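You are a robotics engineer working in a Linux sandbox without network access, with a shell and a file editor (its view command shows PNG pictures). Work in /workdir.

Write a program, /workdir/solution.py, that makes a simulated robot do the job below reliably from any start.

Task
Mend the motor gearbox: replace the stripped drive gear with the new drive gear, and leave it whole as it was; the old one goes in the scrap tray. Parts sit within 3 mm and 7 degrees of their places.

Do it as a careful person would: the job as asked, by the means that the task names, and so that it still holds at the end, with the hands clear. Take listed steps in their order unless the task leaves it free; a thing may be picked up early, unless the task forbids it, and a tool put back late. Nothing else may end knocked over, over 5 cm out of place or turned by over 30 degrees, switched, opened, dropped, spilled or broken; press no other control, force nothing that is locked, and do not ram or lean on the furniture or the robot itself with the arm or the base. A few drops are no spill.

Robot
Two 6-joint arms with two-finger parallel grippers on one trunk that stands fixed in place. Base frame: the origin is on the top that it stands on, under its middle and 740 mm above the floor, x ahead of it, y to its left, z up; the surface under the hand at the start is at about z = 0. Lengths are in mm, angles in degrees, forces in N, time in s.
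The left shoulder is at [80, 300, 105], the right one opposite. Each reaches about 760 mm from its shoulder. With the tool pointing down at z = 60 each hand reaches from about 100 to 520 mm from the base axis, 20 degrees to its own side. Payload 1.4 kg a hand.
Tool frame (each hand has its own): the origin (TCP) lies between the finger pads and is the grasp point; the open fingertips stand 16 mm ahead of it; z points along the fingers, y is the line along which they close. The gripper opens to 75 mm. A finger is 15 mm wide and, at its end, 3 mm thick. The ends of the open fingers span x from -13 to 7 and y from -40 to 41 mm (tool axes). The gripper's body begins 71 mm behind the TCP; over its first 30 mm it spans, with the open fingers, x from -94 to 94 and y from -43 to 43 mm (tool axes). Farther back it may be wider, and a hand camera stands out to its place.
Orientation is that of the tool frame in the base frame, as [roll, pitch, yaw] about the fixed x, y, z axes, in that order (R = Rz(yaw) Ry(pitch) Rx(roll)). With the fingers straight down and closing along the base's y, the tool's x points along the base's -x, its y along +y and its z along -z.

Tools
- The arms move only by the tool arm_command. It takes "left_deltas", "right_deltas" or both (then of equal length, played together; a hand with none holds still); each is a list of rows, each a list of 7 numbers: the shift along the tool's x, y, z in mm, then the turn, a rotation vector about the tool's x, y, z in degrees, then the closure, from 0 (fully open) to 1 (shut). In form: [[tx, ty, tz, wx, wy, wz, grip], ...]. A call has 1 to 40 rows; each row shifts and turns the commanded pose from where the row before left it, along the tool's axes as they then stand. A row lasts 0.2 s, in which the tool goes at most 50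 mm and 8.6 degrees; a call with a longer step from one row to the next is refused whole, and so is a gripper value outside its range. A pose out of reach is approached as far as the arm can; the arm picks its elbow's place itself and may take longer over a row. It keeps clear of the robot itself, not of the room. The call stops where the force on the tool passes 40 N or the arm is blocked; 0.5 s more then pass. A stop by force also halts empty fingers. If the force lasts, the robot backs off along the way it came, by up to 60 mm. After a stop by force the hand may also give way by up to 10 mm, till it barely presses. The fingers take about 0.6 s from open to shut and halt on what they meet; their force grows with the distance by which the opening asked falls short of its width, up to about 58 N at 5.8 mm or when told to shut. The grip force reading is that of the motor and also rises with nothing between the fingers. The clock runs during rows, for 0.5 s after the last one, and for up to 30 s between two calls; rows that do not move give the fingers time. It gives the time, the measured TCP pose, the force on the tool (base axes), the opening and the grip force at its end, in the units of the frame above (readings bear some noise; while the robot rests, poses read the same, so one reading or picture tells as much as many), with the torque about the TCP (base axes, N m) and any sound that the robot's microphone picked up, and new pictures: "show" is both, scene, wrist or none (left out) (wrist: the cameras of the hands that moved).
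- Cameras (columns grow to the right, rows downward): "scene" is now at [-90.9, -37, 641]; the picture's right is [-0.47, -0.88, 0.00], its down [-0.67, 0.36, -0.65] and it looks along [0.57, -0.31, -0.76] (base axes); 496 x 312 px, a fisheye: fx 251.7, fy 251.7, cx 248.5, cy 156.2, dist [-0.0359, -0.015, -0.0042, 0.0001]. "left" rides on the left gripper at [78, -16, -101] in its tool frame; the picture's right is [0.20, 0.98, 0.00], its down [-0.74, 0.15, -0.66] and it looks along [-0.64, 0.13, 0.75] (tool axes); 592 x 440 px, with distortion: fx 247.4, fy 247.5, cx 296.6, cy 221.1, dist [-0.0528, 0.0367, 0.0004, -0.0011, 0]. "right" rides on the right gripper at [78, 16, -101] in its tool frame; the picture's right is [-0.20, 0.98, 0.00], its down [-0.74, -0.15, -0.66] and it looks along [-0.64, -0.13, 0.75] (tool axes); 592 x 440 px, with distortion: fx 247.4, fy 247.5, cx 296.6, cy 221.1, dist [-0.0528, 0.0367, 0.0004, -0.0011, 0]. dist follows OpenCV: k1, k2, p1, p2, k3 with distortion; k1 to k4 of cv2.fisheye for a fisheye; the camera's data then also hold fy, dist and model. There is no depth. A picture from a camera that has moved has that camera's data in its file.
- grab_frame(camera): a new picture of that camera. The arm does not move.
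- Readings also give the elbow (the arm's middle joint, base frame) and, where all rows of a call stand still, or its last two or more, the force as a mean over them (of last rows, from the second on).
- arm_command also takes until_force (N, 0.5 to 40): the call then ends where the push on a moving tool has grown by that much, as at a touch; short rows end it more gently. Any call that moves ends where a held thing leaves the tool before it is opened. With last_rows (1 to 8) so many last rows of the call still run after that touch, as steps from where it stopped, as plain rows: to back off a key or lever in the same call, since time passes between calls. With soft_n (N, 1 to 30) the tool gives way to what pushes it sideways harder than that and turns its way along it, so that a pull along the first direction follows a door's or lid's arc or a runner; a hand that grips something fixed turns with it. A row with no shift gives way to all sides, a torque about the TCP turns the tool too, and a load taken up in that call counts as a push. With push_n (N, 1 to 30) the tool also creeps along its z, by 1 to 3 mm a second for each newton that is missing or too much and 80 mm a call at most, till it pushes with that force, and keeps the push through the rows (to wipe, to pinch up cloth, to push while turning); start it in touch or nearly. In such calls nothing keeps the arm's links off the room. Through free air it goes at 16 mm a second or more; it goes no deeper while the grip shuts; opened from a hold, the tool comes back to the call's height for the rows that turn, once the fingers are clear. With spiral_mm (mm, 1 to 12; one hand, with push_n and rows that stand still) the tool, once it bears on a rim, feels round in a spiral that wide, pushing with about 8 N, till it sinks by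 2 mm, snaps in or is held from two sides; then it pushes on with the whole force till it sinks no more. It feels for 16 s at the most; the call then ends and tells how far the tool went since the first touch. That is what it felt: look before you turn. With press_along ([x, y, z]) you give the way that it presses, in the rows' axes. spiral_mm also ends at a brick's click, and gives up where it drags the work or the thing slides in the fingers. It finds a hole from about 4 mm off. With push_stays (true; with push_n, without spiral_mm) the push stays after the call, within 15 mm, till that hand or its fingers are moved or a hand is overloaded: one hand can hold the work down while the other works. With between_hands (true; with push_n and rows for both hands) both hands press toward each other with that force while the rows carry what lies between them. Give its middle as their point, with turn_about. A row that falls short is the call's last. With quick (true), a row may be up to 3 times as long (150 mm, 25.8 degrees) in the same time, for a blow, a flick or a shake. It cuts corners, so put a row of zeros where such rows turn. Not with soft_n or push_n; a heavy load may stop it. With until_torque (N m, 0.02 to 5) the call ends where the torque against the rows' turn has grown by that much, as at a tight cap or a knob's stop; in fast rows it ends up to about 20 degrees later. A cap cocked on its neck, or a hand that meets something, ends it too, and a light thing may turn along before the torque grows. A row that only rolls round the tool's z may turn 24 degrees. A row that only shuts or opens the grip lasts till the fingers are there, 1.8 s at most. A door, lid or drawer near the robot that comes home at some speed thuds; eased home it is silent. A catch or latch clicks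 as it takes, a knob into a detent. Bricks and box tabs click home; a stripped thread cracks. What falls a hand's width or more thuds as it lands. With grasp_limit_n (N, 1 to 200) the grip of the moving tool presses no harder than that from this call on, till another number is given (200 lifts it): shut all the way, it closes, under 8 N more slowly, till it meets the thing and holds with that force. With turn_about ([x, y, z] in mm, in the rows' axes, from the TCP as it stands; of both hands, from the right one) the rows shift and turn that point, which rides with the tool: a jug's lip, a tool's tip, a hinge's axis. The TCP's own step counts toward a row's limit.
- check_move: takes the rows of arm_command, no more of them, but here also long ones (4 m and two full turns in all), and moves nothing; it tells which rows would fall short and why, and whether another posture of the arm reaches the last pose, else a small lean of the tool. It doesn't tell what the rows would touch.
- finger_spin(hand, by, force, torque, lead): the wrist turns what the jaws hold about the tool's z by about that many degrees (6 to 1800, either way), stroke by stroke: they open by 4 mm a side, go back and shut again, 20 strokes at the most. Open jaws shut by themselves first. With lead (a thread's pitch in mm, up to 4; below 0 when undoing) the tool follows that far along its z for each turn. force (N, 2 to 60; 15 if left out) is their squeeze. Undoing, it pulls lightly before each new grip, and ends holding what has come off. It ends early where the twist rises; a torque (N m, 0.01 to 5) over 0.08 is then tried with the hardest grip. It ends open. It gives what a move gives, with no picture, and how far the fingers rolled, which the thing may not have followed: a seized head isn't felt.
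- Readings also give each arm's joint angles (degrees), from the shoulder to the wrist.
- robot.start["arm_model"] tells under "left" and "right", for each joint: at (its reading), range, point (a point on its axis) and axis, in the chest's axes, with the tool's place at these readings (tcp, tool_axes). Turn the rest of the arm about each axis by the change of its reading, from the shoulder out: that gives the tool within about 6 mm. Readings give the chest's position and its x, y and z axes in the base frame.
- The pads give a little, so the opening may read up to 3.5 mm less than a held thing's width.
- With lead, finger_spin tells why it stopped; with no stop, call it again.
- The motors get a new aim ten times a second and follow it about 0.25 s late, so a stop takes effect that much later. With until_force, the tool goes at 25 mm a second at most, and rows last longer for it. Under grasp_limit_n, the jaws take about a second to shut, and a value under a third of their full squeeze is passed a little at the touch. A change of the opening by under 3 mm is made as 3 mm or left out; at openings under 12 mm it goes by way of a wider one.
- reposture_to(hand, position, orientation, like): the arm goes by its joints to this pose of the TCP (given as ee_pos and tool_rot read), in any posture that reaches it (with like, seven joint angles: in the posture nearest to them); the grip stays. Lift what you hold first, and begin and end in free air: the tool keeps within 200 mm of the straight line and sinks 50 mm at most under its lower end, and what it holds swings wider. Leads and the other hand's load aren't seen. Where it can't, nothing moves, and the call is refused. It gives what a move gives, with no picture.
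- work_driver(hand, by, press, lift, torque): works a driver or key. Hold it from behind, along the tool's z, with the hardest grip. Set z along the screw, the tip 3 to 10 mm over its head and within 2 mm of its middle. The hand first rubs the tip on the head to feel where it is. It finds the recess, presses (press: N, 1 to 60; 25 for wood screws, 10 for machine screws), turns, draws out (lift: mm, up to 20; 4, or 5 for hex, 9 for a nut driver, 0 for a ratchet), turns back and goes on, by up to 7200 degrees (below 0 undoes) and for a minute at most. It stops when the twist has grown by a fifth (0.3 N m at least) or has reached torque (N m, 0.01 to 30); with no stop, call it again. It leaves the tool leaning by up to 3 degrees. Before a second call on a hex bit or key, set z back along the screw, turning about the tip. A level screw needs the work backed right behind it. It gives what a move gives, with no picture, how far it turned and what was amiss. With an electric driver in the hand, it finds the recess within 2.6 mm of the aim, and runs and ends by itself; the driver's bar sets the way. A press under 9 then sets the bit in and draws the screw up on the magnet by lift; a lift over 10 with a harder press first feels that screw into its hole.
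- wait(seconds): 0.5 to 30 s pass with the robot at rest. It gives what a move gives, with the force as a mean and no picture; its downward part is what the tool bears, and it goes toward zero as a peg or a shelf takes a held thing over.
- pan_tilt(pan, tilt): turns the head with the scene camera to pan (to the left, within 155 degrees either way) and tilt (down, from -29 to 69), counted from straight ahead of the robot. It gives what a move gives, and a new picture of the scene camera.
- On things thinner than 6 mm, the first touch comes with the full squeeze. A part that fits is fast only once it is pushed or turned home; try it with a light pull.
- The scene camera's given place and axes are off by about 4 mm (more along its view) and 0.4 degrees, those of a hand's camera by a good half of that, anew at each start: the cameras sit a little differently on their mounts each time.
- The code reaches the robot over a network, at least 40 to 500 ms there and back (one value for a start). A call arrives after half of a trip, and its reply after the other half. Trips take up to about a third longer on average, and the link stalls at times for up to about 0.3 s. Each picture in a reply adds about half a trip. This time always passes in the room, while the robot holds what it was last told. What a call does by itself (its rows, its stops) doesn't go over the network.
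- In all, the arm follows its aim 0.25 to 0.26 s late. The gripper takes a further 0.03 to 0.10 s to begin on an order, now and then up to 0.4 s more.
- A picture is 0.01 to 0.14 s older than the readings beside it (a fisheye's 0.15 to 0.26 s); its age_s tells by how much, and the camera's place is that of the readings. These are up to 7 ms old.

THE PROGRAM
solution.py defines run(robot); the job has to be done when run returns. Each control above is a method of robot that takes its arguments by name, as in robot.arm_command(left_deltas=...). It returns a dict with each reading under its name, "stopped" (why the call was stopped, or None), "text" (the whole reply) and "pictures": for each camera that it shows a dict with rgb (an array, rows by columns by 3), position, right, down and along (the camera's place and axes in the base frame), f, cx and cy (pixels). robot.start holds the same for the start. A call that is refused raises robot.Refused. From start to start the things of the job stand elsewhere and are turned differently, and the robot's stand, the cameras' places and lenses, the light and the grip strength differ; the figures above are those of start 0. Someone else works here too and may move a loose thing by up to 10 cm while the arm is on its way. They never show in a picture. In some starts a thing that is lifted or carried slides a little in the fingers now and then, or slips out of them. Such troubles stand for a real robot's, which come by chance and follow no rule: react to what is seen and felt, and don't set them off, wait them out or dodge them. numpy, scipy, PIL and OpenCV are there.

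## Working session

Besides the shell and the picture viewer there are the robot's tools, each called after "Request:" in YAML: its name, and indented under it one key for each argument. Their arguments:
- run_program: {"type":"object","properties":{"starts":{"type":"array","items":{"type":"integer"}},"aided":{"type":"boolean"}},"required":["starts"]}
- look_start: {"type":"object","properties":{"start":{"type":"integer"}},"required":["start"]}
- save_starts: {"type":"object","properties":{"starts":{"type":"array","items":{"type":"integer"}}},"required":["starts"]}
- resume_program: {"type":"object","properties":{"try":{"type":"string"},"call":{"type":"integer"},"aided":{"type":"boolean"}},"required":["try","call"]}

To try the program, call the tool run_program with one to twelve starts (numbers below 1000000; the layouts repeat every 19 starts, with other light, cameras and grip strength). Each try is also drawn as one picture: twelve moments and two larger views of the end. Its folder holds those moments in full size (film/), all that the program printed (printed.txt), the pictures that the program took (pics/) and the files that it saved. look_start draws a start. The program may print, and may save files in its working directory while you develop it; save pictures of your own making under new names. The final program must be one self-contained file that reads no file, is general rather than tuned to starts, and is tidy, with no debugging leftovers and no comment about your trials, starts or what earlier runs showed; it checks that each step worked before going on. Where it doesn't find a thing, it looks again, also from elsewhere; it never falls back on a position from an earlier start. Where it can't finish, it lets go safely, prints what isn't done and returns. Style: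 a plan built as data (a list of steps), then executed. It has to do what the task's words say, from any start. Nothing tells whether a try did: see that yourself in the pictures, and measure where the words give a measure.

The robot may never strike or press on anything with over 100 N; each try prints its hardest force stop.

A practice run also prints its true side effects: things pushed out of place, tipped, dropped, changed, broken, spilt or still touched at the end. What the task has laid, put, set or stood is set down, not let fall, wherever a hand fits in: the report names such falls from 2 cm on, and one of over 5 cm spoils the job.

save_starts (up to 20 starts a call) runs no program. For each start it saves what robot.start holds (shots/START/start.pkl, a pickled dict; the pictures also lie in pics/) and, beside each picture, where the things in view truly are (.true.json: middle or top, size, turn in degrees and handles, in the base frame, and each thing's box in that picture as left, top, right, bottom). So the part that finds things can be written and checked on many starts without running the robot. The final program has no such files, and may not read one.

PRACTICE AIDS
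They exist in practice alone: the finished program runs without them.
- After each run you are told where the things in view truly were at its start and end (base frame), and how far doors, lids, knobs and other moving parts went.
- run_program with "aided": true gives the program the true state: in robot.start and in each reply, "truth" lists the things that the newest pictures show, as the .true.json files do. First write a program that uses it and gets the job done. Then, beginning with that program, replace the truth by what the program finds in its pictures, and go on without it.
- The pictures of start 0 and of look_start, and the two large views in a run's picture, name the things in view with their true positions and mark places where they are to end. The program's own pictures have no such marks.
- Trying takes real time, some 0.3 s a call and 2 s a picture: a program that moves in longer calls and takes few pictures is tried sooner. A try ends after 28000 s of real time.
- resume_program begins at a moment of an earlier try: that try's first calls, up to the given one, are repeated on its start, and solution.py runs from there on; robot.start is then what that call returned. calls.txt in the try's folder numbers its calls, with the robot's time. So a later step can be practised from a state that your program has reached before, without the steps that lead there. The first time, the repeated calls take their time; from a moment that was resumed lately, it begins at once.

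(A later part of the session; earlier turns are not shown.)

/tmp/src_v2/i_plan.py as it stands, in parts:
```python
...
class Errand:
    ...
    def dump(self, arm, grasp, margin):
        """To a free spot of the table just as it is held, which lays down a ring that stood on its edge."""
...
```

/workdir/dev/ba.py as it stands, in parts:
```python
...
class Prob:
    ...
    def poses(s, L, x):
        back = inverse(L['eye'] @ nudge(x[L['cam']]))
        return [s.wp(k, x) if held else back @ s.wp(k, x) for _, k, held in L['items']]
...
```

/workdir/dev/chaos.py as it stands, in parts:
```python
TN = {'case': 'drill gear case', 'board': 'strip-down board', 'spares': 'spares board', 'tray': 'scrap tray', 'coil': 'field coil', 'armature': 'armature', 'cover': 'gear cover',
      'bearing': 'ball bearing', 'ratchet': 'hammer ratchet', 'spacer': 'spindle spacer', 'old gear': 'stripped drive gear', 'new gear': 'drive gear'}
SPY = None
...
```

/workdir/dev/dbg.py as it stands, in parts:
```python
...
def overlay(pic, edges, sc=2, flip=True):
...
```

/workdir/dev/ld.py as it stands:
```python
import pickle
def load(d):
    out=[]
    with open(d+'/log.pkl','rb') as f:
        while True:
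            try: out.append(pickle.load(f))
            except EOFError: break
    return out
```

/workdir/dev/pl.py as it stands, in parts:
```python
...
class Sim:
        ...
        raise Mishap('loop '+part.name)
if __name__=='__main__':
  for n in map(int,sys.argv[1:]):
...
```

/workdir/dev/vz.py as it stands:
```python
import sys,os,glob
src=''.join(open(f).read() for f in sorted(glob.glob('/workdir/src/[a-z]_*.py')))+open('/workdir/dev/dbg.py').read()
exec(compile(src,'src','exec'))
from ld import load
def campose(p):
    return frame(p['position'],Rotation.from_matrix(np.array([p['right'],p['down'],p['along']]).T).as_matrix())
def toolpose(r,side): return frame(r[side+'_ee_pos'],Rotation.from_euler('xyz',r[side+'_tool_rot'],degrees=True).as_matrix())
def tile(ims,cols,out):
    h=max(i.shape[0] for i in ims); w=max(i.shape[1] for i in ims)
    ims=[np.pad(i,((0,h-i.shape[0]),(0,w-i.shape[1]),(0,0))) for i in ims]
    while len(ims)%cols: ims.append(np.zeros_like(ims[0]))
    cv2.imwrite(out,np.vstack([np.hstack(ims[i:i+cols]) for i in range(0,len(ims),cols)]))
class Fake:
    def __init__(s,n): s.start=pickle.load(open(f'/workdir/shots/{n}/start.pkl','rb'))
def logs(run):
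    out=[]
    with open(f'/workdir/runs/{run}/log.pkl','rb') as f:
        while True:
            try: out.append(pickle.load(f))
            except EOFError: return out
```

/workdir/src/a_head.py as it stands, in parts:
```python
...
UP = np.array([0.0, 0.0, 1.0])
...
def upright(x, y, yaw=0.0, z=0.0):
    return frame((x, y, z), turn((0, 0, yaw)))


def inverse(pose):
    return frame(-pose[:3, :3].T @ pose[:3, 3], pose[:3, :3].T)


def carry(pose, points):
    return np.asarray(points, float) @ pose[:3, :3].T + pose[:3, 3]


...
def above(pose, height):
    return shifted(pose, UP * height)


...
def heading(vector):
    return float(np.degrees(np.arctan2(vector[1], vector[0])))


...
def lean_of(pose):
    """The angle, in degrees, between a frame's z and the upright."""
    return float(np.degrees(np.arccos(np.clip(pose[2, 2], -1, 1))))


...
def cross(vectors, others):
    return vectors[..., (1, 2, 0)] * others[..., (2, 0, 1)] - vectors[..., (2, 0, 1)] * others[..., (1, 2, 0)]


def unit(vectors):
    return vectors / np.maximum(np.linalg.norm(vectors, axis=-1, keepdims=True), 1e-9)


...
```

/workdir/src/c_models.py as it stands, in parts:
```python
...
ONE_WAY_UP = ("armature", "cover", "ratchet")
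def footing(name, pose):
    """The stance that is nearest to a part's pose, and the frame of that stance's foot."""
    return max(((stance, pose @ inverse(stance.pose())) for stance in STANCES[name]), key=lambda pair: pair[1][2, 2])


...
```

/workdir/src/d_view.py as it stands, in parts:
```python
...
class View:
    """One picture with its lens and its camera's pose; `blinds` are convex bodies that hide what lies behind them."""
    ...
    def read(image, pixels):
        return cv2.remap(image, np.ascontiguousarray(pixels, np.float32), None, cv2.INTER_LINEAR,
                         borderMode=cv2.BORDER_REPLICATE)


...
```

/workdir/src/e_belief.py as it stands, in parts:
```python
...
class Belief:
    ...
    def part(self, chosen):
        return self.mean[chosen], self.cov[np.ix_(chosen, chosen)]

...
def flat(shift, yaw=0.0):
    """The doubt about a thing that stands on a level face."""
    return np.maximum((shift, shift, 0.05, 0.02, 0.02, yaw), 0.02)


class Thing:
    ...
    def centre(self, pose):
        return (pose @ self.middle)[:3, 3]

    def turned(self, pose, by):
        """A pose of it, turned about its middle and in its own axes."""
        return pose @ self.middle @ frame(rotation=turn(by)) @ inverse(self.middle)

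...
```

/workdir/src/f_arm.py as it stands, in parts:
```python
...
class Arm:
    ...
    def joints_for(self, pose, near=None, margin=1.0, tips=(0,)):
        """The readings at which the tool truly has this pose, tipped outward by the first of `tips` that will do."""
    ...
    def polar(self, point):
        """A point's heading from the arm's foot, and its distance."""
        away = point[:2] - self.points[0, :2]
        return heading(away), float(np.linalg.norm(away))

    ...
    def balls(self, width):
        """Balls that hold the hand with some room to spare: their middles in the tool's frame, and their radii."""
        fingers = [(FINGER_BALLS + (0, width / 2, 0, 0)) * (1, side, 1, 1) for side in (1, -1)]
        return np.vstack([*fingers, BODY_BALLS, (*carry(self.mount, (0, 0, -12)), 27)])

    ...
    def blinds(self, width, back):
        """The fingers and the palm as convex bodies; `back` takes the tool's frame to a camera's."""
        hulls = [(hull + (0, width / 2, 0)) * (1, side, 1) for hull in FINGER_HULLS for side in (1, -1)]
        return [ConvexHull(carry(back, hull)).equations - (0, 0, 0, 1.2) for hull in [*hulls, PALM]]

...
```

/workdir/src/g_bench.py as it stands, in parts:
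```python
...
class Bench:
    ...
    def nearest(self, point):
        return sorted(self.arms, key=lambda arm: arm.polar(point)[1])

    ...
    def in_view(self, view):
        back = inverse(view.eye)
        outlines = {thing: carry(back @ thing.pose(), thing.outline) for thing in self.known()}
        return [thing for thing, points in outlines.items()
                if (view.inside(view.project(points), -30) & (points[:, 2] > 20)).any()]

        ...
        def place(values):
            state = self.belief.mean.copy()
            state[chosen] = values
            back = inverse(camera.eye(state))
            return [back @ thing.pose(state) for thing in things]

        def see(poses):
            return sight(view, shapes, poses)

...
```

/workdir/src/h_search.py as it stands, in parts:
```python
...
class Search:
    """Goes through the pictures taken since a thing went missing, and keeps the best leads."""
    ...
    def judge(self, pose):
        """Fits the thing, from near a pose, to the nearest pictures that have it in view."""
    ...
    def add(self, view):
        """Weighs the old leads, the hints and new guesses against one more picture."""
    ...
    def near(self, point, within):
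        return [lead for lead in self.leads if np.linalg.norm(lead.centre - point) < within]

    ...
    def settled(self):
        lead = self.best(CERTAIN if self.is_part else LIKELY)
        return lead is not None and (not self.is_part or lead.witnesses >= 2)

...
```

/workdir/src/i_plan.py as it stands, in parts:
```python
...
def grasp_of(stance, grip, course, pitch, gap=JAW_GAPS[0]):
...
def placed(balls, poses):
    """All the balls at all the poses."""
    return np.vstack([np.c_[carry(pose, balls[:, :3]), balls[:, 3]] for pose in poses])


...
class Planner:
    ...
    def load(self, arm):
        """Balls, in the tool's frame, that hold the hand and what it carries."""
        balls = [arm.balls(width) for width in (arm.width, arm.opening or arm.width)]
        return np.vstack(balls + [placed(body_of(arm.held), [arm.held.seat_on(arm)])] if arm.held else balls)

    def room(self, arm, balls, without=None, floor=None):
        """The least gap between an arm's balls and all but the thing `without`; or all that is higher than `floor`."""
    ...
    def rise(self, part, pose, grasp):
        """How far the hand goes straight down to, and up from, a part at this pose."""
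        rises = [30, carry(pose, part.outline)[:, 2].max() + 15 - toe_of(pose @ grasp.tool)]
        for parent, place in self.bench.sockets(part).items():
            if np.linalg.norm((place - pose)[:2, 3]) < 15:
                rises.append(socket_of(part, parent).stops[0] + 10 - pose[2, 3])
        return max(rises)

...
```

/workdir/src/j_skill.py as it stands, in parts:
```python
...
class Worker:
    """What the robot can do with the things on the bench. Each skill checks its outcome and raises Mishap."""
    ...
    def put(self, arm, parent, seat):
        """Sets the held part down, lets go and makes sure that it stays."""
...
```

```bash
cd /workdir; python dev/mont.py /tmp/m.jpg 2 0.6 runs/021_start48/v080.jpg runs/021_start51/v139.jpg runs/021_start55/v154.jpg runs/021_start57/v085.jpg 2>&1 | tail -3; cat dev/mont.py; ls runs/021_start48 | head -100 | tr '\n' ' '
```

```text
import sys, numpy as np, cv2
# mont.py out cols scale [rot] files...
out=sys.argv[1]; cols=int(sys.argv[2]); sc=float(sys.argv[3]); fs=sys.argv[4:]
rot=fs[0]=='rot'
if rot: fs=fs[1:]
ims=[]
for f in fs:
    im=cv2.imread(f)
    if rot and 'scene' not in f: im=im[::-1,::-1]
    im=cv2.resize(im,None,fx=sc,fy=sc,interpolation=cv2.INTER_CUBIC)
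    cv2.putText(im,f.split('/')[-1][:-4],(5,15),0,0.5,(0,255,255),1); ims.append(im)
h=max(i.shape[0] for i in ims); w=max(i.shape[1] for i in ims)
ims=[np.pad(i,((0,h-i.shape[0]),(0,w-i.shape[1]),(0,0))) for i in ims]
while len(ims)%cols: ims.append(np.zeros_like(ims[0]))
cv2.imwrite(out,np.vstack([np.hstack(ims[i:i+cols]) for i in range(0,len(ims),cols)]))
calls.txt film film.png log.pkl notes.txt pics printed.txt solution.py v004h.jpg v006h.jpg v008h.jpg v010h.jpg v012h.jpg v013.jpg v014.jpg v016.jpg v017.jpg v018.jpg v019.jpg v020.jpg v021.jpg v023.jpg v024.jpg v025.jpg v026.jpg v028.jpg v029.jpg v030.jpg v032.jpg v033.jpg v034.jpg v035.jpg v036.jpg v037.jpg v038.jpg v040.jpg v041.jpg v042.jpg v043.jpg v044.jpg v046.jpg v048.jpg v049.jpg v050.jpg v052.jpg v053.jpg v054.jpg v055.jpg v057.jpg v058.jpg v059.jpg v060.jpg v062.jpg v063.jpg v064.jpg v066.jpg v067.jpg v068.jpg v069.jpg v071.jpg v072.jpg v073.jpg v074.jpg v076.jpg v079.jpg v080.jpg v082.jpg v083.jpg v084.jpg v085.jpg v086.jpg v088.jpg v089.jpg v090.jpg v091.jpg v093.jpg v094.jpg v095.jpg v096.jpg v097.jpg v098.jpg v100.jpg v103.jpg v104.jpg v105.jpg v106.jpg v108.jpg v110.jpg v111.jpg v112.jpg v113.jpg v114.jpg v115.jpg v116.jpg v117.jpg v119.jpg v120.jpg v121.jpg v122.jpg v124.jpg 
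```

View /tmp/m.jpg

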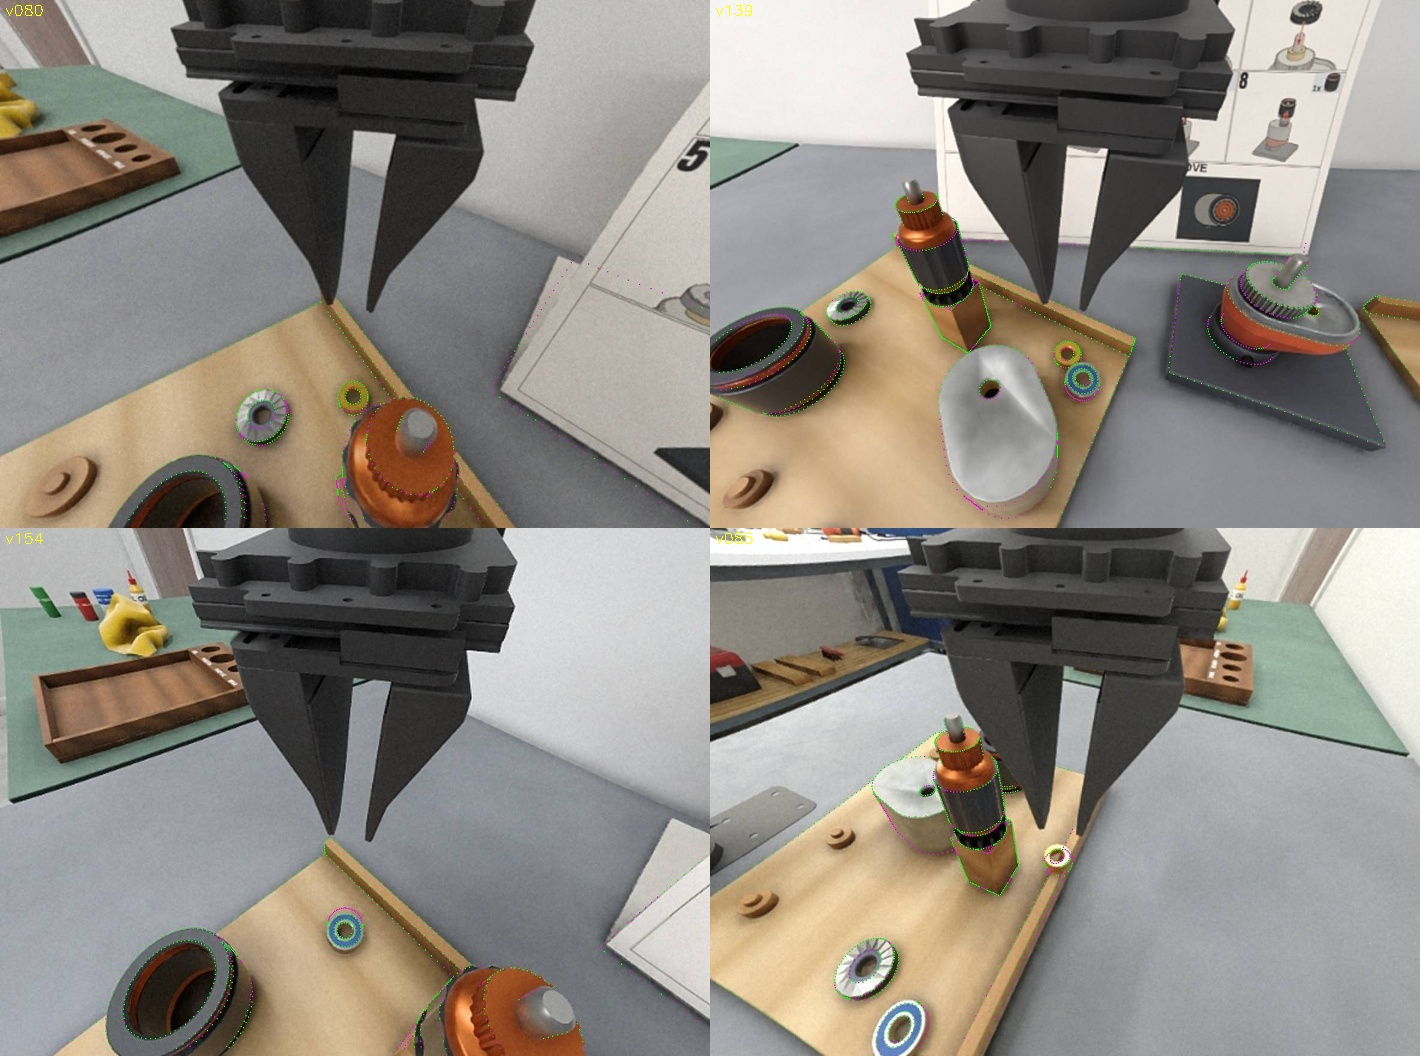

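```bash
cd /workdir/dev; cat > rp.py <<'EOF'
# offline: rebuild the state of a run at a look, for planning
from pl import *
def state(run,n,start):
    S=Sim(start%19); T=S.T
    d=[d for tag,d in logs(run) if tag=='look' and d['n']<=n][-1]
    for k,t in T.items():
        if k not in d['things']:
            if k not in('rest','leaflet'): t.parent=t.seat=None
            continue
        p,par=d['things'][k]
        t.put(T[par] if par in T else None, inverse(d['things'][par][0])@p if par in T else p, flat(1))
    return S,d
def table(S,part,pitches=(110,100,88,80,72,64,58,50,44,36),gap=10):
    pose=part.pose(); st,foot=footing(part.name,pose)
    for arm in S.B.nearest(pose[:3,3])[:1]:
      print(arm.side,'reach',round(arm.polar(pose[:3,3])[1]),'courses',list(range(-110,111,10)))
      for pitch in pitches:
        row=[]
        for c in range(-110,111,10):
            g=grasp_of(st,st.grips[-1],arm.polar(pose[:3,3])[0]-heading(foot[:3,0])+c,pitch,gap); poses=[above(pose@g.tool,h) for h in np.linspace(0,S.P.rise(part,pose,g),5)]; balls=placed(arm.balls(g.spread),poses)
            fl=carry(pose,part.outline)[:,2].min()
            ok=arm.joints_for(poses[0],margin=2) is not None and arm.joints_for(poses[-1],margin=1,tips=(0,4)) is not None
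            row.append(('%4d'%S.P.room(arm,balls,part,fl)+('_' if (balls[:,2]-balls[:,3]).min()<fl-4.5 else ' ')) if ok else '   . ')
        print('%4d'%pitch,''.join(row))
if __name__=='__main__':
  for start,n,name,c in ((48,80,'spacer',(388,463,13)),(51,139,'spacer',(336,262,13)),(55,154,'bearing',(324,508,13)),(57,85,'spacer',(344,432,29)),(52,198,'ratchet',None)):
    S,d=state('021_start%d'%start,n,start); part=S.T[name]
    print(start,name,part.centre(part.pose()).round(),round(lean_of(part.pose())),'on board',carry(inverse(S.T['board'].pose()),part.centre(part.pose())).round())
    if c: part.put(None,upright(*part.centre(part.pose())[:2],0,c[2]-3.7),flat(1))
    table(S,part)
EOF
OMP_NUM_THREADS=1 python rp.py
```

```text
48 spacer [389. 467.  13.] 7 on board [-48.  85.  13.]
left reach 369 courses [-110, -100, -90, -80, -70, -60, -50, -40, -30, -20, -10, 0, 10, 20, 30, 40, 50, 60, 70, 80, 90, 100, 110]
 110  -25  -19  -12   -7   -6   -5   -8    .    .    .    .    .    .    .    .    .    0    0    1    3    4    3   -8 
 100  -25  -16  -14  -10   -6   -3   -1   -1   -3   -5  -10  -20  -23  -16   -6   -1    0    0    0    2    4    3   -1 
  88  -23  -18  -14   -9   -9   -9   -7   -4   -1   -1   -2   -8  -17  -24  -24  -15   -6   -1    0   -1   -5   -8   -9 
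  80  -23  -17  -12  -11   -8   -9  -11  -12  -11   -9   -5   -8  -17  -22  -21  -15   -6   -6   -9  -12  -12  -11   -8 
  72  -18  -14  -12   -7   -9   -9  -10  -15  -19  -20  -17  -13  -16  -24  -24  -15  -14  -18  -20  -18  -14   -8   -9 
  64    .  -12   -7   -7   -6   -8  -11  -13  -20  -27  -29  -25  -18  -20  -20  -20  -27  -29  -26  -18  -13  -11    . 
  58    .   -7   -6   -3   -5   -6  -10  -15  -19  -26  -35  -33  -24  -29  -28  -26  -35  -34  -24  -18  -14  -14    . 
  50    .    .    0    0   -1   -4   -9  -12  -20  -27  -30  -35  -33  -39  -38  -31  -35  -29  -26  -18  -11    .    . 
  44    .    .    3    3   -3   -1   -9  -17  -18  -26  -33  -33  -41  -38  -37  -30  -33  -33  -24  -17  -17    .    . 
  36    .    .    .    1_ -17_ -10_ -20_ -21_ -23_ -25_ -29_ -34_ -47_ -37_ -34_ -29_ -34_ -27_ -23_ -15_   .    .    . 
51 spacer [338. 262.  13.] 17 on board [93. 82. 13.]
left reach 281 courses [-110, -100, -90, -80, -70, -60, -50, -40, -30, -20, -10, 0, 10, 20, 30, 40, 50, 60, 70, 80, 90, 100, 110]
 110   -1   -4  -12  -15   -9  -16  -10   -6   -3   -3   -3   -3   -4   -5   -5   -5  -14  -28  -37  -45  -48  -35  -33 
 100   -7   -4   -6   -6   -6   -6   -6   -6   -5   -5   -5   -2   -3   -4   -4   -4  -16  -27  -32  -30  -31  -30  -29 
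  88  -28  -28  -15   -6   -6   -6   -6   -6   -6   -6   -5   -2    0   -1   -1   -4  -15  -25  -27  -25  -25  -27  -27 
  80  -20  -23  -16  -10   -5   -6   -6   -6   -6   -6   -5   -2    0    1    0   -2  -13  -19  -20  -15  -13  -20  -20 
  72  -13  -22  -26  -18   -5   -6   -6   -6   -6   -6   -5   -2    0   -2   -3   -3   -3   -9  -10   -3   -5   -8  -11 
  64    .  -25  -29  -16   -6   -6   -6   -6   -6   -6   -4   -3   -6   -7   -6   -5   -2    1    0   -2  -12  -18    . 
  58    .  -25  -25  -17   -9   -8   -6   -6   -6   -6   -5   -8   -9  -10   -8   -6   -1    2    0   -2  -18  -28    . 
  50    .    .  -26  -14  -18  -16   -9   -6   -6   -7  -12  -14  -14  -14  -11   -6   -1    2    0   -1  -26    .    . 
  44    .    .    .  -26  -25  -19  -13   -8   -6  -11  -16  -17  -17  -16  -12   -6    0    2    0   -1    .    .    . 
  36    .    .    .  -35_ -32_ -21_ -18_ -13_ -17_ -24_ -21_ -21_ -21_ -17_ -12_  -6_   0_   0_  -1_ -20_   .    .    . 
55 bearing [324. 513.  15.] 42 on board [-74.  76.  15.]
left reach 339 courses [-110, -100, -90, -80, -70, -60, -50, -40, -30, -20, -10, 0, 10, 20, 30, 40, 50, 60, 70, 80, 90, 100, 110]
 110  -30  -19  -10   -1    0    0    2    2    2    .    .    .    .    .    0    1    4    5    6    0  -11  -15  -15 
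 100  -32  -21   -8    0    0    2    4    7    7    4    2    0    0   -7  -11   -7    0    4    5    4   -1   -2   -2 
  88  -28  -20   -9    0    3    4    7   10    9    6    4    3   -1  -15  -27  -26  -13    0    4    5    7    7    7 
  80  -21  -18   -7    1    6    7    9   12   12    9    7    5    4   -8  -17  -18  -18  -12   -1    5    6    8   10 
  72  -16  -10   -2    3    8   10   12   14   12    7    4    3    4   -2  -16  -24  -26  -18   -3    4    3    4    7 
  64    .    0    3    7    8    5    6   11   12    7    0   -4   -5   -4  -13  -23  -24  -14   -3   -5   -4    0    . 
  58    .    7    8   10    3   -1    0    7   12    7    0   -7  -12  -12  -14  -24  -24  -15  -12  -12   -8   -1    . 
  50    .    .    2    2    2   -3   -4   -3    1    2    0   -9  -18  -23  -25  -25  -21  -18  -23  -19  -10    .    . 
  44    .    .   -3   -4   -2  -12  -15  -12   -4   -4   -3   -8  -20  -29  -35  -40  -32  -27  -29  -21   -9    .    . 
  36    .    .    .  -13_ -12_ -11_ -25_ -13_ -24_ -18_ -11_ -10_ -19_ -33_ -35_ -48_ -43_ -34_ -34_ -20_   .    .    . 
57 spacer [347. 432.  26.] 22 on board [-13. 110.  26.]
left reach 316 courses [-110, -100, -90, -80, -70, -60, -50, -40, -30, -20, -10, 0, 10, 20, 30, 40, 50, 60, 70, 80, 90, 100, 110]
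 110  -13   -5    1    6   12   11    7    4    2    .    .    .    .    .   17   15   13   12    9    5    0   -6  -13 
 100  -17  -13   -7   -1    3    9   10    3   -2   -5   -5   -1    1    4    7   11   12    8    3   -2   -7  -13  -17 
  88  -15  -13  -14  -13  -11   -7   -3    1    0   -7  -16  -20  -16   -7    0    0   -3   -7  -11  -13  -14  -13  -15 
  80  -14  -12  -12  -14  -16  -16  -15  -11   -7   -5  -13  -16  -12   -5   -7  -11  -15  -16  -16  -14  -12  -12  -14 
  72  -12  -11  -11  -12  -16  -21  -22  -22  -20  -14  -13  -14  -13  -14  -20  -22  -22  -21  -16  -12  -11  -11  -12 
  64    .   -9  -10  -12  -14  -20  -25  -29  -28  -25  -24  -26  -24  -25  -29  -29  -25  -20  -14  -12  -10   -9    . 
  58    .   -8   -8  -11  -14  -18  -25  -30  -28  -24  -25  -28  -25  -24  -28  -30  -25  -17  -14  -11   -8   -8    . 
  50    .    .   -7  -15  -15  -18  -21  -30  -34  -26  -29  -30  -28  -26  -34  -30  -21  -18  -13   -8   -7    .    . 
  44    .    .   -5  -24  -28  -18  -23  -27  -31  -26  -25  -30  -25  -27  -31  -27  -23  -16  -10   -8   -5    .    . 
  36    .    .    .  -24_ -32_ -19_ -20_ -32_ -43_ -25_ -25_ -26_ -25_ -25_ -33_ -29_ -20_ -15_ -11_  -5_   .    .    . 
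52 ratchet [365. 237.   5.] 153 on board [154.  90.   5.]
left reach 310 courses [-110, -100, -90, -80, -70, -60, -50, -40, -30, -20, -10, 0, 10, 20, 30, 40, 50, 60, 70, 80, 90, 100, 110]
 110    0    3    6   -4  -11   -5   -4  -11   -5   -5   -7   -8   -7   -6   -6   -7   -7  -10  -29  -43  -43  -30  -20 
 100    0    2    6    8    5    2    0   -2   -5   -6   -7   -7   -7   -6   -6   -7   -8   -7   -9  -11  -11  -12  -27 
  88   -2   -5   -1    6    1   -4   -8  -11  -13   -6   -7   -6   -7   -6   -7   -8   -7   -6   -7   -9   -7  -10  -19 
  80   -8  -18  -17   -5  -13  -20  -25  -28  -31  -13   -7   -6   -8   -7   -8   -8   -6   -4   -5   -6   -5   -6  -12 
  72    .  -22  -31  -19  -20  -37  -43  -47  -35  -15   -7   -6   -7   -8   -8   -8   -6   -3   -3   -4   -3    0    0 
  64    .  -16  -34  -28  -10  -30  -46  -48  -38_ -24_ -24_ -20_  -7   -8   -9   -7   -5   -3   -2   -3   -1    2    . 
  58    .    .  -27  -33  -13  -24_ -43_ -47_ -41_ -30_ -31_ -21_  -8_  -8_  -9_  -6   -5   -3   -1   -1    0    4    . 
  50    .    .    .  -39_ -30_ -29_ -35_ -38_ -35_ -29_   .    .    .   -9_  -9_  -7_  -6_  -3    0    0    3    .    . 
  44    .    .    .  -34_ -31_ -29_ -29_ -39_   .    .    .    .    .    .    .   -7_  -5_  -3_   0    1    .    .    . 
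  36    .    .    .    .  -27_ -24_ -24_ -34_   .    .    .    .    .    .    .    .   -5_  -3_   0_   .    .    .    . 
```

```bash
cd /workdir/dev; ls -la /tmp/*.pkl; cat fs.py; grep -n "find" ../runs/021_start55/notes.txt | head -30
```

```text
-rw-r--r-- 1 agent agent    30985 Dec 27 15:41 /tmp/cams.pkl
-rw-r--r-- 1 agent agent 37687258 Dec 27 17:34 /tmp/drops.pkl
-rw-r--r-- 1 agent agent 17184635 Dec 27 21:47 /tmp/fh.pkl
-rw-r--r-- 1 agent agent     6602 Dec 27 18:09 /tmp/tp0.pkl
-rw-r--r-- 1 agent agent     6278 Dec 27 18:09 /tmp/tp1.pkl
# offline test of the search on the recorded drops
from dd import *
D=pickle.load(open('/tmp/drops.pkl','rb'))
W=Worker(Fake(0)); B=W.bench
def setup(l,name):
    for k,t in B.things.items():
        if k in l['things'] and k!=name: t.put(None,l['things'][k][0],flat(1))
        else: t.put(None,None,flat(1))
def mkview(l):
    p=picture(l); bl=[]
    if l['side']!='scene':
        back=inverse(l['mount']); hulls=[(h+(0,l['width']/2,0))*(1,s,1) for h in FINGER_HULLS for s in (1,-1)]
        bl=[ConvexHull(carry(back,h)).equations-(0,0,0,1.2) for h in [*hulls,PALM]]
    v=View(p,l['eye'],bl); back=inverse(v.eye); v.pic=p
    v.scene=[(t.shape,back@t.pose()) for t in B.known() for pts in [carry(back@t.pose(),t.outline)] if (v.inside(v.project(pts),-30)&(pts[:,2]>20)).any()]
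    return v
def tilt_err(name,pose,t):
    a=lean_of(pose); return min(abs(a-t),abs(180-a-t)) if name not in('cover','ratchet','armature') else abs(a-t)
if __name__=='__main__':
  sel=sys.argv[1]; res={}
  for i,d in enumerate(D):
    if not eval(sel,dict(i=i,name=d['name'],start=d['start'])): continue
    name=d['name']; setup(d['looks'][-1],name); S=Search(B,B.things[name]); t0=time.time(); tr=np.array(d['truth']['centre']); hist=''
    def off(l): return np.linalg.norm((l.pose@S.middle)[:3,3]-tr)
    for l in d['looks'][1:]:
        S.add(mkview(l)); r=[k for k,x in enumerate(S.leads) if off(x)<9]; hist+=str(r[0]) if r else '-'
    f=lambda l:'%.1f %s%s'%(l.score(),l.found.round(2),l.shown.astype(int))
    good=[x for x in S.leads if off(x)<9]; bad=[x for x in S.leads if off(x)>=9]
    print(i,d['start'],name,tr,d['truth']['tilt'],hist,'%.0fs'%(time.time()-t0),'TRUE %.1f/%.0f %s'%(off(good[0]),tilt_err(name,good[0].pose,d['truth']['tilt']),f(good[0])) if good else 'MISS','| false',(bad[0].pose@S.middle)[:3,3].round() if bad else '',f(bad[0]) if bad else '',flush=True)
1:>> find_mount #0
2:<< find_mount True 0s
3:>> find_mount #0
4:<< find_mount True 0s
9:>> find tray #2
18:<< find (array([ 285., -149.,   14.]), 'lean 0', 'yaw 72', None) 2s
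19:>> find spares #4
28:<< find (array([327.,   6.,  12.]), 'lean 0', 'yaw -105', None) 5s
29:>> find board #6
38:<< find (array([252., 439.,  12.]), 'lean 0', 'yaw -87', None) 6s
39:>> find case #8
48:<< find (array([367., 170.,  51.]), 'lean 0', 'yaw -57', None) 29s
307:>> find old gear #87
319:<< find (array([366., -17.,  29.]), 'lean 4', 'yaw -24', None) 11s
459:>> find ratchet #133
470:<< find (array([256., 425.,  13.]), 'lean 0', 'yaw 59', None) 17s
530:>> find bearing #152
541:<< find (array([324., 513.,  15.]), 'lean 42', 'yaw -131', None) 15s
575:>> find cover #163
599:<< find (array([314., 297.,  31.]), 'lean 16', 'yaw 29', None) 59s
617:>> find cover #172
645:<< find (array([319., 279.,  28.]), 'lean 90', 'yaw 3', None) 76s
700:>> find cover #196
711:<< find (array([201.,  -2.,  24.]), 'lean 0', 'yaw -116', None) 19s
832:>> find coil #237
848:<< find (array([241., 540.,  35.]), 'lean 0', 'yaw -116', None) 20s
```

```bash
cd /workdir/dev; cat > rf.py <<'EOF'
# offline: replay the searches of runs.  rf.py HALF [variant files]
from vz import *
TN = {'coil': 'field coil', 'armature': 'armature', 'cover': 'gear cover','bearing': 'ball bearing', 'ratchet': 'hammer ratchet', 'spacer': 'spindle spacer', 'old gear': 'stripped drive gear', 'new gear': 'drive gear'}
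def finds(pattern=('021_*','019_*')):
    if os.path.exists('/tmp/rf.pkl'): return pickle.load(open('/tmp/rf.pkl','rb'))
    out=[]
    for run in sorted(sum((glob.glob('/workdir/runs/'+p) for p in pattern),[])):
        L=[d for tag,d in logs(os.path.basename(run)) if tag=='look']
        for name in TN:
            cur=[]; last=None
            for d in L:
                if 'case' not in d['things']: continue
                if name in d['things']:
                    if cur and last is not None: out.append(dict(run=os.path.basename(run),name=name,looks=cur,last=last,truth=d['truth'].get(TN[name])))
                    cur=[]; last=d['things'][name][0]
                else: cur.append(d)
    pickle.dump(out,open('/tmp/rf.pkl','wb')); return out
W=Worker(Fake(0)); B=W.bench
def setup(l,name):
    for k,t in B.things.items():
        if k in l['things'] and k!=name: t.put(None,l['things'][k][0],flat(1))
        else: t.put(None,None,flat(1))
def mkview(l):
    p=dict(l['pic'],rgb=cv2.imdecode(l['pic']['rgb'],1)); bl=[]
    if l['side']!='scene': bl=B.arms[0].blinds(l['width'],inverse(l['mount']))
    v=View(p,l['eye'],bl); back=inverse(v.eye); v.pic=p
    v.scene=[(t.shape,back@t.pose()) for t in B.in_view(v)]
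    return v
def tilt_err(name,pose,t):
    a=lean_of(pose); return min(abs(a-t),abs(180-a-t)) if name not in ONE_WAY_UP else abs(a-t)
def replay(d,most=8):
    name=d['name']; th=B.things[name]; setup(d['looks'][-1],name); th.last_seen=d['last']; B.rng=np.random.default_rng(0); S=Search(B,th)
    for k,l in enumerate(d['looks'][:most]):
        S.add(mkview(l))
        if S.settled(): break
    return S,k+1
if __name__=='__main__':
    for f in sys.argv[2:]: exec(open(f).read())
    for i,d in enumerate(finds()):
        if not eval(sys.argv[1],dict(i=i,name=d['name'],run=d['run'],z=d['truth']['centre'][2] if d['truth'] else 0)) or not d['truth']: continue
        t0=time.time(); S,k=replay(d); tr=np.array(d['truth']['centre']); l=S.leads[0] if S.leads else None
        print(i,d['run'],d['looks'][0]['n'],d['name'],tr,d['truth']['tilt'],'views %d/%d'%(k,len(d['looks'])),'SETTLED' if S.settled() else 'open',
              'off %.1f tilt %.0f score %.1f w%d'%(np.linalg.norm(l.centre-tr),tilt_err(d['name'],l.pose,d['truth']['tilt']),l.score,l.witnesses) if l else '', '%.0fs'%(time.time()-t0),flush=True)
EOF
export OMP_NUM_THREADS=1; python -c "
from rf import *
F=finds(); print(len(F))"; (python rf.py "i%2==0 and z<70 and name not in('coil','armature','cover')" > /tmp/rf0.txt & python rf.py "i%2==1 and z<70 and name not in('coil','armature','cover')" > /tmp/rf1.txt; wait); sort -n /tmp/rf0.txt /tmp/rf1.txt
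```

```text
82
0 019_start39 116 new gear [327. -53.  22.] 0 views 2/2 SETTLED off 3.0 tilt 2 score 8.6 w2 11s
1 019_start41 81 spacer [238. 439.  13.] 0 views 3/3 open off 10.9 tilt 24 score 2.3 w2 14s
2 019_start42 76 ratchet [433. 209.   5.] 0 views 3/3 SETTLED off 2.8 tilt 3 score 16.7 w2 24s
3 019_start43 69 bearing [322. 276.  13.] 0 views 2/2 SETTLED off 3.7 tilt 2 score 14.1 w2 13s
4 019_start45 101 new gear [389. -50.  22.] 0 views 2/2 SETTLED off 2.4 tilt 0 score 11.8 w2 11s
12 021_start48 79 spacer [388. 463.  13.] 0 views 2/2 SETTLED off 5.2 tilt 2 score 6.5 w2 10s
13 021_start48 103 new gear [326.   3.  23.] 26 views 2/2 SETTLED off 4.3 tilt 1 score 12.7 w2 14s
18 021_start49 212 bearing [366. 228.   8.] 159 views 2/2 SETTLED off 3.3 tilt 5 score 12.9 w2 14s
20 021_start49 89 spacer [292. 265.  13.] 0 views 2/2 SETTLED off 5.8 tilt 27 score 8.5 w2 9s
21 021_start49 95 spacer [305. 260.  13.] 0 views 3/3 SETTLED off 0.6 tilt 3 score 7.7 w2 14s
22 021_start49 102 spacer [309. 265.  13.] 0 views 2/2 open off 2.6 tilt 10 score 4.7 w2 8s
23 021_start49 121 old gear [414.  60.  21.] 0 views 2/2 SETTLED off 3.0 tilt 7 score 13.4 w2 11s
24 021_start49 152 new gear [433.  48.  15.] 149 views 7/7 open off 289.1 tilt 28 score 5.6 w2 49s
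25 021_start50 170 bearing [395. 211.   4.] 180 views 2/2 SETTLED off 0.3 tilt 5 score 14.0 w2 15s
31 021_start50 123 ratchet [367. 179.  21.] 180 views 2/2 SETTLED off 5.9 tilt 2 score 9.1 w2 17s
32 021_start50 147 ratchet [203.   3.   5.] 0 views 2/2 SETTLED off 0.8 tilt 1 score 10.7 w2 13s
33 021_start50 79 spacer [356. 416.  13.] 180 views 8/9 open off 149.5 tilt 77 score 3.3 w1 49s
40 021_start51 148 ratchet [388. 402.  14.] 0 views 2/2 SETTLED off 3.2 tilt 2 score 11.2 w2 14s
42 021_start51 138 spacer [336. 262.  13.] 180 views 2/2 open off 2.1 tilt 6 score 4.6 w2 10s
43 021_start51 110 new gear [370.   1.  13.] 22 views 2/2 SETTLED off 2.7 tilt 0 score 8.6 w2 13s
48 021_start52 169 ratchet [365. 235.   5.] 180 views 5/5 SETTLED off 3.2 tilt 27 score 9.1 w2 43s
49 021_start52 88 spacer [348. 461.  13.] 0 views 2/2 open off 2.9 tilt 59 score 5.3 w2 8s
50 021_start52 109 old gear [471.  33.   5.] 0 views 2/2 SETTLED off 2.4 tilt 5 score 13.5 w2 11s
51 021_start52 132 new gear [386. -42.  20.] 18 views 2/2 SETTLED off 3.5 tilt 0 score 9.3 w2 13s
52 021_start53 103 new gear [ 320. -126.   22.] 0 views 2/2 SETTLED off 2.3 tilt 3 score 11.6 w2 15s
55 021_start54 185 bearing [500. 298.   4.] 180 views 2/2 SETTLED off 0.7 tilt 3 score 13.3 w2 12s
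56 021_start54 161 ratchet [358. 495.  14.] 0 views 2/2 SETTLED off 1.7 tilt 3 score 11.5 w2 16s
57 021_start54 98 old gear [452.  58.  14.] 155 views 2/2 SETTLED off 4.6 tilt 3 score 10.4 w2 11s
58 021_start54 122 new gear [397. -73.  22.] 155 views 2/2 open off 1.0 tilt 4 score 4.0 w1 11s
63 021_start55 153 bearing [324. 508.  13.] 0 views 2/2 SETTLED off 5.0 tilt 43 score 18.7 w2 13s
64 021_start55 134 ratchet [257. 422.  14.] 0 views 2/2 SETTLED off 2.7 tilt 2 score 14.7 w2 14s
65 021_start55 88 old gear [368. -19.  30.] 0 views 2/2 open off 3.6 tilt 7 score 4.2 w1 8s
68 021_start56 222 bearing [327. 240.   4.] 0 views 2/2 SETTLED off 1.3 tilt 4 score 14.6 w2 13s
69 021_start56 165 ratchet [327. 362.  14.] 0 views 2/2 SETTLED off 3.0 tilt 1 score 8.8 w2 15s
70 021_start56 174 ratchet [314. 272.   5.] 180 views 2/2 open off 3.1 tilt 2 score 5.3 w2 16s
71 021_start56 198 ratchet [201.   2.   5.] 0 views 2/2 SETTLED off 2.8 tilt 2 score 11.1 w2 14s
72 021_start56 152 spacer [385. 291.  13.] 0 views 2/2 open off 2.6 tilt 5 score 5.1 w2 10s
73 021_start56 94 old gear [ 371. -148.    5.] 0 views 2/7 SETTLED off 3.9 tilt 4 score 8.5 w2 10s
74 021_start56 124 new gear [327.  -7.  13.] 22 views 3/5 SETTLED off 2.8 tilt 0 score 6.3 w2 19s
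76 021_start57 151 bearing [311. 306.  13.] 0 views 2/2 SETTLED off 1.3 tilt 2 score 15.0 w2 12s
79 021_start57 131 ratchet [279. 320.  14.] 0 views 2/2 SETTLED off 2.0 tilt 1 score 13.2 w2 17s
80 021_start57 81 spacer [344. 432.  29.] 0 views 5/5 open off 4.8 tilt 50 score 1.7 w1 30s
81 021_start57 105 new gear [377.  -8.  11.] 17 views 2/2 SETTLED off 0.3 tilt 1 score 9.4 w2 13s
```

```bash
cd /workdir/dev; cat > rg.py <<'EOF'
from rf import *
def levelled(th,pose):
    up=pose[2,:3]*np.sign(pose[2,2]); return th.turned(pose,np.degrees(np.arccos(min(up[2],1)))*unit(cross(UP,up)))
for i,d in enumerate(finds()):
    if i%2!=int(sys.argv[1]) or not d['truth'] or d['truth']['centre'][2]>70 or d['name'] in('coil','armature','cover'): continue
    S,k=replay(d,4); tr=np.array(d['truth']['centre']); near=[l for l in S.leads if np.linalg.norm(l.centre-tr)<14]
    if not near: print(i,d['name'],'miss'); continue
    l=near[0]; full=S.doubt; S.doubt=(6,6,6,0.5,0.5,0.02); lv=S.judge(levelled(S.thing,l.pose)); S.doubt=full; fr=S.judge(lv.pose)
    print(i,d['name'],tr,d['truth']['tilt'],'| free off %.1f lean %.0f score %.1f | level off %.1f dz %.1f score %.1f | refree lean %.0f %.1f'%(np.linalg.norm(l.centre-tr),lean_of(l.pose),l.score,np.linalg.norm(lv.centre-tr),lv.centre[2]-tr[2],lv.score,lean_of(fr.pose),fr.score),flush=True)
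EOF
export OMP_NUM_THREADS=1; (python rg.py 0 > /tmp/rf0.txt & python rg.py 1 > /tmp/rf1.txt; wait); sort -k2,2 -k1,1n /tmp/rf0.txt /tmp/rf1.txt
```

```text
3 bearing [322. 276.  13.] 0 | free off 3.7 lean 2 score 14.1 | level off 3.7 dz -0.1 score 14.3 | refree lean 2 14.2
18 bearing [366. 228.   8.] 159 | free off 3.3 lean 16 score 12.9 | level off 2.1 dz -0.5 score 7.7 | refree lean 14 12.8
25 bearing [395. 211.   4.] 180 | free off 0.3 lean 5 score 14.0 | level off 1.8 dz -1.7 score 14.8 | refree lean 5 13.9
55 bearing [500. 298.   4.] 180 | free off 0.7 lean 3 score 13.3 | level off 1.0 dz -0.7 score 14.0 | refree lean 4 12.9
63 bearing [324. 508.  13.] 0 | free off 5.0 lean 137 score 18.7 | level off 3.4 dz 0.1 score 16.8 | refree lean 178 17.1
68 bearing [327. 240.   4.] 0 | free off 1.3 lean 4 score 14.6 | level off 1.1 dz -0.3 score 15.2 | refree lean 4 14.8
76 bearing [311. 306.  13.] 0 | free off 1.3 lean 2 score 15.0 | level off 1.4 dz -0.9 score 15.3 | refree lean 2 15.0
0 new gear [327. -53.  22.] 0 | free off 3.0 lean 2 score 8.6 | level off 3.3 dz 0.1 score 7.5 | refree lean 2 8.9
4 new gear [389. -50.  22.] 0 | free off 2.4 lean 0 score 11.8 | level off 2.6 dz -2.2 score 11.0 | refree lean 0 11.4
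13 new gear [326.   3.  23.] 26 | free off 4.3 lean 25 score 12.7 | level off 6.3 dz 2.7 score 2.9 | refree lean 7 3.1
24 new gear miss
43 new gear [370.   1.  13.] 22 | free off 2.7 lean 22 score 8.6 | level off 3.6 dz 1.0 score -0.9 | refree lean 21 9.2
51 new gear [386. -42.  20.] 18 | free off 3.5 lean 18 score 9.3 | level off 4.2 dz -0.3 score -4.7 | refree lean 18 9.0
52 new gear [ 320. -126.   22.] 0 | free off 2.3 lean 3 score 11.6 | level off 4.2 dz -2.6 score 10.7 | refree lean 2 11.3
58 new gear [397. -73.  22.] 155 | free off 1.0 lean 21 score 4.0 | level off 1.2 dz -0.8 score -2.5 | refree lean 15 2.8
74 new gear [327.  -7.  13.] 22 | free off 2.8 lean 22 score 6.3 | level off 2.5 dz 1.6 score -2.2 | refree lean 21 6.0
81 new gear [377.  -8.  11.] 17 | free off 0.3 lean 18 score 9.4 | level off 1.0 dz -0.9 score -2.5 | refree lean 18 8.4
23 old gear [414.  60.  21.] 0 | free off 3.0 lean 7 score 13.4 | level off 3.5 dz 2.7 score 5.1 | refree lean 6 12.7
50 old gear [471.  33.   5.] 0 | free off 2.4 lean 5 score 13.5 | level off 3.7 dz 3.4 score 6.5 | refree lean 5 13.0
57 old gear [452.  58.  14.] 155 | free off 4.6 lean 28 score 10.4 | level off 1.1 dz 0.1 score -3.0 | refree lean 28 10.4
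65 old gear [368. -19.  30.] 0 | free off 3.6 lean 7 score 4.2 | level off 2.6 dz 0.9 score 6.8 | refree lean 6 8.6
73 old gear [ 371. -148.    5.] 0 | free off 3.9 lean 4 score 8.5 | level off 4.9 dz -4.4 score 7.6 | refree lean 3 8.6
2 ratchet [433. 209.   5.] 0 | free off 2.8 lean 3 score 16.7 | level off 3.2 dz -1.9 score 17.4 | refree lean 3 16.5
31 ratchet [367. 179.  21.] 180 | free off 5.9 lean 178 score 9.1 | level off 5.5 dz -3.7 score 9.1 | refree lean 178 9.1
32 ratchet [203.   3.   5.] 0 | free off 0.8 lean 1 score 10.7 | level off 0.8 dz -0.6 score 10.7 | refree lean 1 10.8
40 ratchet [388. 402.  14.] 0 | free off 3.2 lean 2 score 11.2 | level off 3.3 dz -1.3 score 12.3 | refree lean 2 11.7
48 ratchet [365. 235.   5.] 180 | free off 4.1 lean 176 score 5.0 | level off 4.1 dz -1.8 score 4.4 | refree lean 146 1.5
56 ratchet [358. 495.  14.] 0 | free off 1.7 lean 3 score 11.5 | level off 2.9 dz -1.8 score 11.2 | refree lean 3 11.5
64 ratchet [257. 422.  14.] 0 | free off 2.7 lean 2 score 14.7 | level off 2.8 dz -0.6 score 15.0 | refree lean 2 14.6
69 ratchet [327. 362.  14.] 0 | free off 3.0 lean 1 score 8.8 | level off 4.5 dz -3.1 score 6.6 | refree lean 2 8.4
70 ratchet [314. 272.   5.] 180 | free off 3.1 lean 178 score 5.3 | level off 3.3 dz -1.7 score 5.7 | refree lean 178 5.7
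71 ratchet [201.   2.   5.] 0 | free off 2.8 lean 2 score 11.1 | level off 2.9 dz -1.0 score 10.0 | refree lean 2 10.6
79 ratchet [279. 320.  14.] 0 | free off 2.0 lean 1 score 13.2 | level off 2.1 dz -1.7 score 12.8 | refree lean 9 8.6
1 spacer [238. 439.  13.] 0 | free off 10.9 lean 24 score 2.3 | level off 10.9 dz -5.0 score 0.0 | refree lean 5 4.2
12 spacer [388. 463.  13.] 0 | free off 5.2 lean 2 score 6.5 | level off 5.2 dz -1.3 score 0.0 | refree lean 2 5.2
20 spacer [292. 265.  13.] 0 | free off 5.8 lean 27 score 8.5 | level off 1.1 dz -0.4 score 10.8 | refree lean 4 7.4
21 spacer [305. 260.  13.] 0 | free off 0.6 lean 3 score 7.7 | level off 0.6 dz -0.2 score 0.0 | refree lean 3 2.0
22 spacer [309. 265.  13.] 0 | free off 2.6 lean 10 score 4.7 | level off 2.2 dz -1.6 score 3.1 | refree lean 11 1.0
33 spacer miss
42 spacer [336. 262.  13.] 180 | free off 2.1 lean 6 score 4.6 | level off 2.7 dz -0.9 score 5.3 | refree lean 3 5.0
49 spacer [348. 461.  13.] 0 | free off 2.9 lean 59 score 5.3 | level off 4.7 dz -2.3 score 4.3 | refree lean 1 1.6
72 spacer [385. 291.  13.] 0 | free off 2.6 lean 5 score 5.1 | level off 2.9 dz -0.7 score 4.4 | refree lean 5 4.7
80 spacer [344. 432.  29.] 0 | free off 4.9 lean 44 score 4.3 | level off 1.7 dz -0.5 score 5.6 | refree lean 5 4.5
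```

```bash
cd /workdir/dev; cat > rh.py <<'EOF'
from rf import *
import rf
def levelled(th,pose):
    up=pose[2,:3]*np.sign(pose[2,2]); return th.turned(pose,np.degrees(np.arccos(min(up[2],1)))*unit(cross(UP,up)))
G=Search.judge.__globals__; _refine=G['refine']
for i in (12,21):
    d=finds()[i]; S,k=replay(d,4); l=S.leads[0]
    def refine(view,see,place,mean,cov,values,**k):
        f=_refine(view,see,place,mean,cov,values,**k); print('   searched',values.round(1),len(see(place(values)).body),'->',f.values.round(1),f.shown.round(),f.found.round(2),np.round(f.weakest,2)); return f
    G['refine']=refine
    print(i,l.pose.round(2)); S.doubt=(6,6,6,0.5,0.5,0.02); p=levelled(S.thing,l.pose); print(p.round(2)); lv=S.judge(p); G['refine']=_refine
    tile([overlay(v.pic,S.see(v,v.scene,inverse(v.eye)@l.pose),2) for v in S.views[-2:]],2,'/tmp/m%d.jpg'%i)
EOF
OMP_NUM_THREADS=1 python rh.py
```

```text
12 [[  1.     0.     0.04 389.16]
 [ -0.     1.     0.02 467.76]
 [ -0.04  -0.02   1.     8.12]
 [  0.     0.     0.     1.  ]]
[[  1.     0.     0.   389.3 ]
 [ -0.     1.     0.   467.82]
 [ -0.    -0.     1.     8.12]
 [  0.     0.     0.     1.  ]]
   searched [ 2.9 -1.6 -7.8  0.1  0.   0. ] 0 -> [0. 0. 0. 0. 0. 0.] [0.] [0.] [0 0]
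   searched [  3.5   2.4 -12.6   0.2  -0.1  -0. ] 0 -> [0. 0. 0. 0. 0. 0.] [0.] [0.] [0 0]
21 [[ -0.83  -0.55  -0.01 305.32]
 [  0.55  -0.83   0.05 259.34]
 [ -0.04   0.03   1.     9.19]
 [  0.     0.     0.     1.  ]]
[[ -0.83  -0.55   0.   305.27]
 [  0.55  -0.83  -0.   259.51]
 [  0.    -0.     1.     9.19]
 [  0.     0.     0.     1.  ]]
   searched [0. 0. 0. 0. 0. 0.] 0 -> [0. 0. 0. 0. 0. 0.] [0.] [0.] [0 0]
   searched [ -3.6  -2.2 -11.5   0.2   0.4  -0. ] 0 -> [0. 0. 0. 0. 0. 0.] [0.] [0.] [0 0]
   searched [ -5.9  -2.7 -14.9   0.3  -0.   -0. ] 0 -> [0. 0. 0. 0. 0. 0.] [0.] [0.] [0 0]
```

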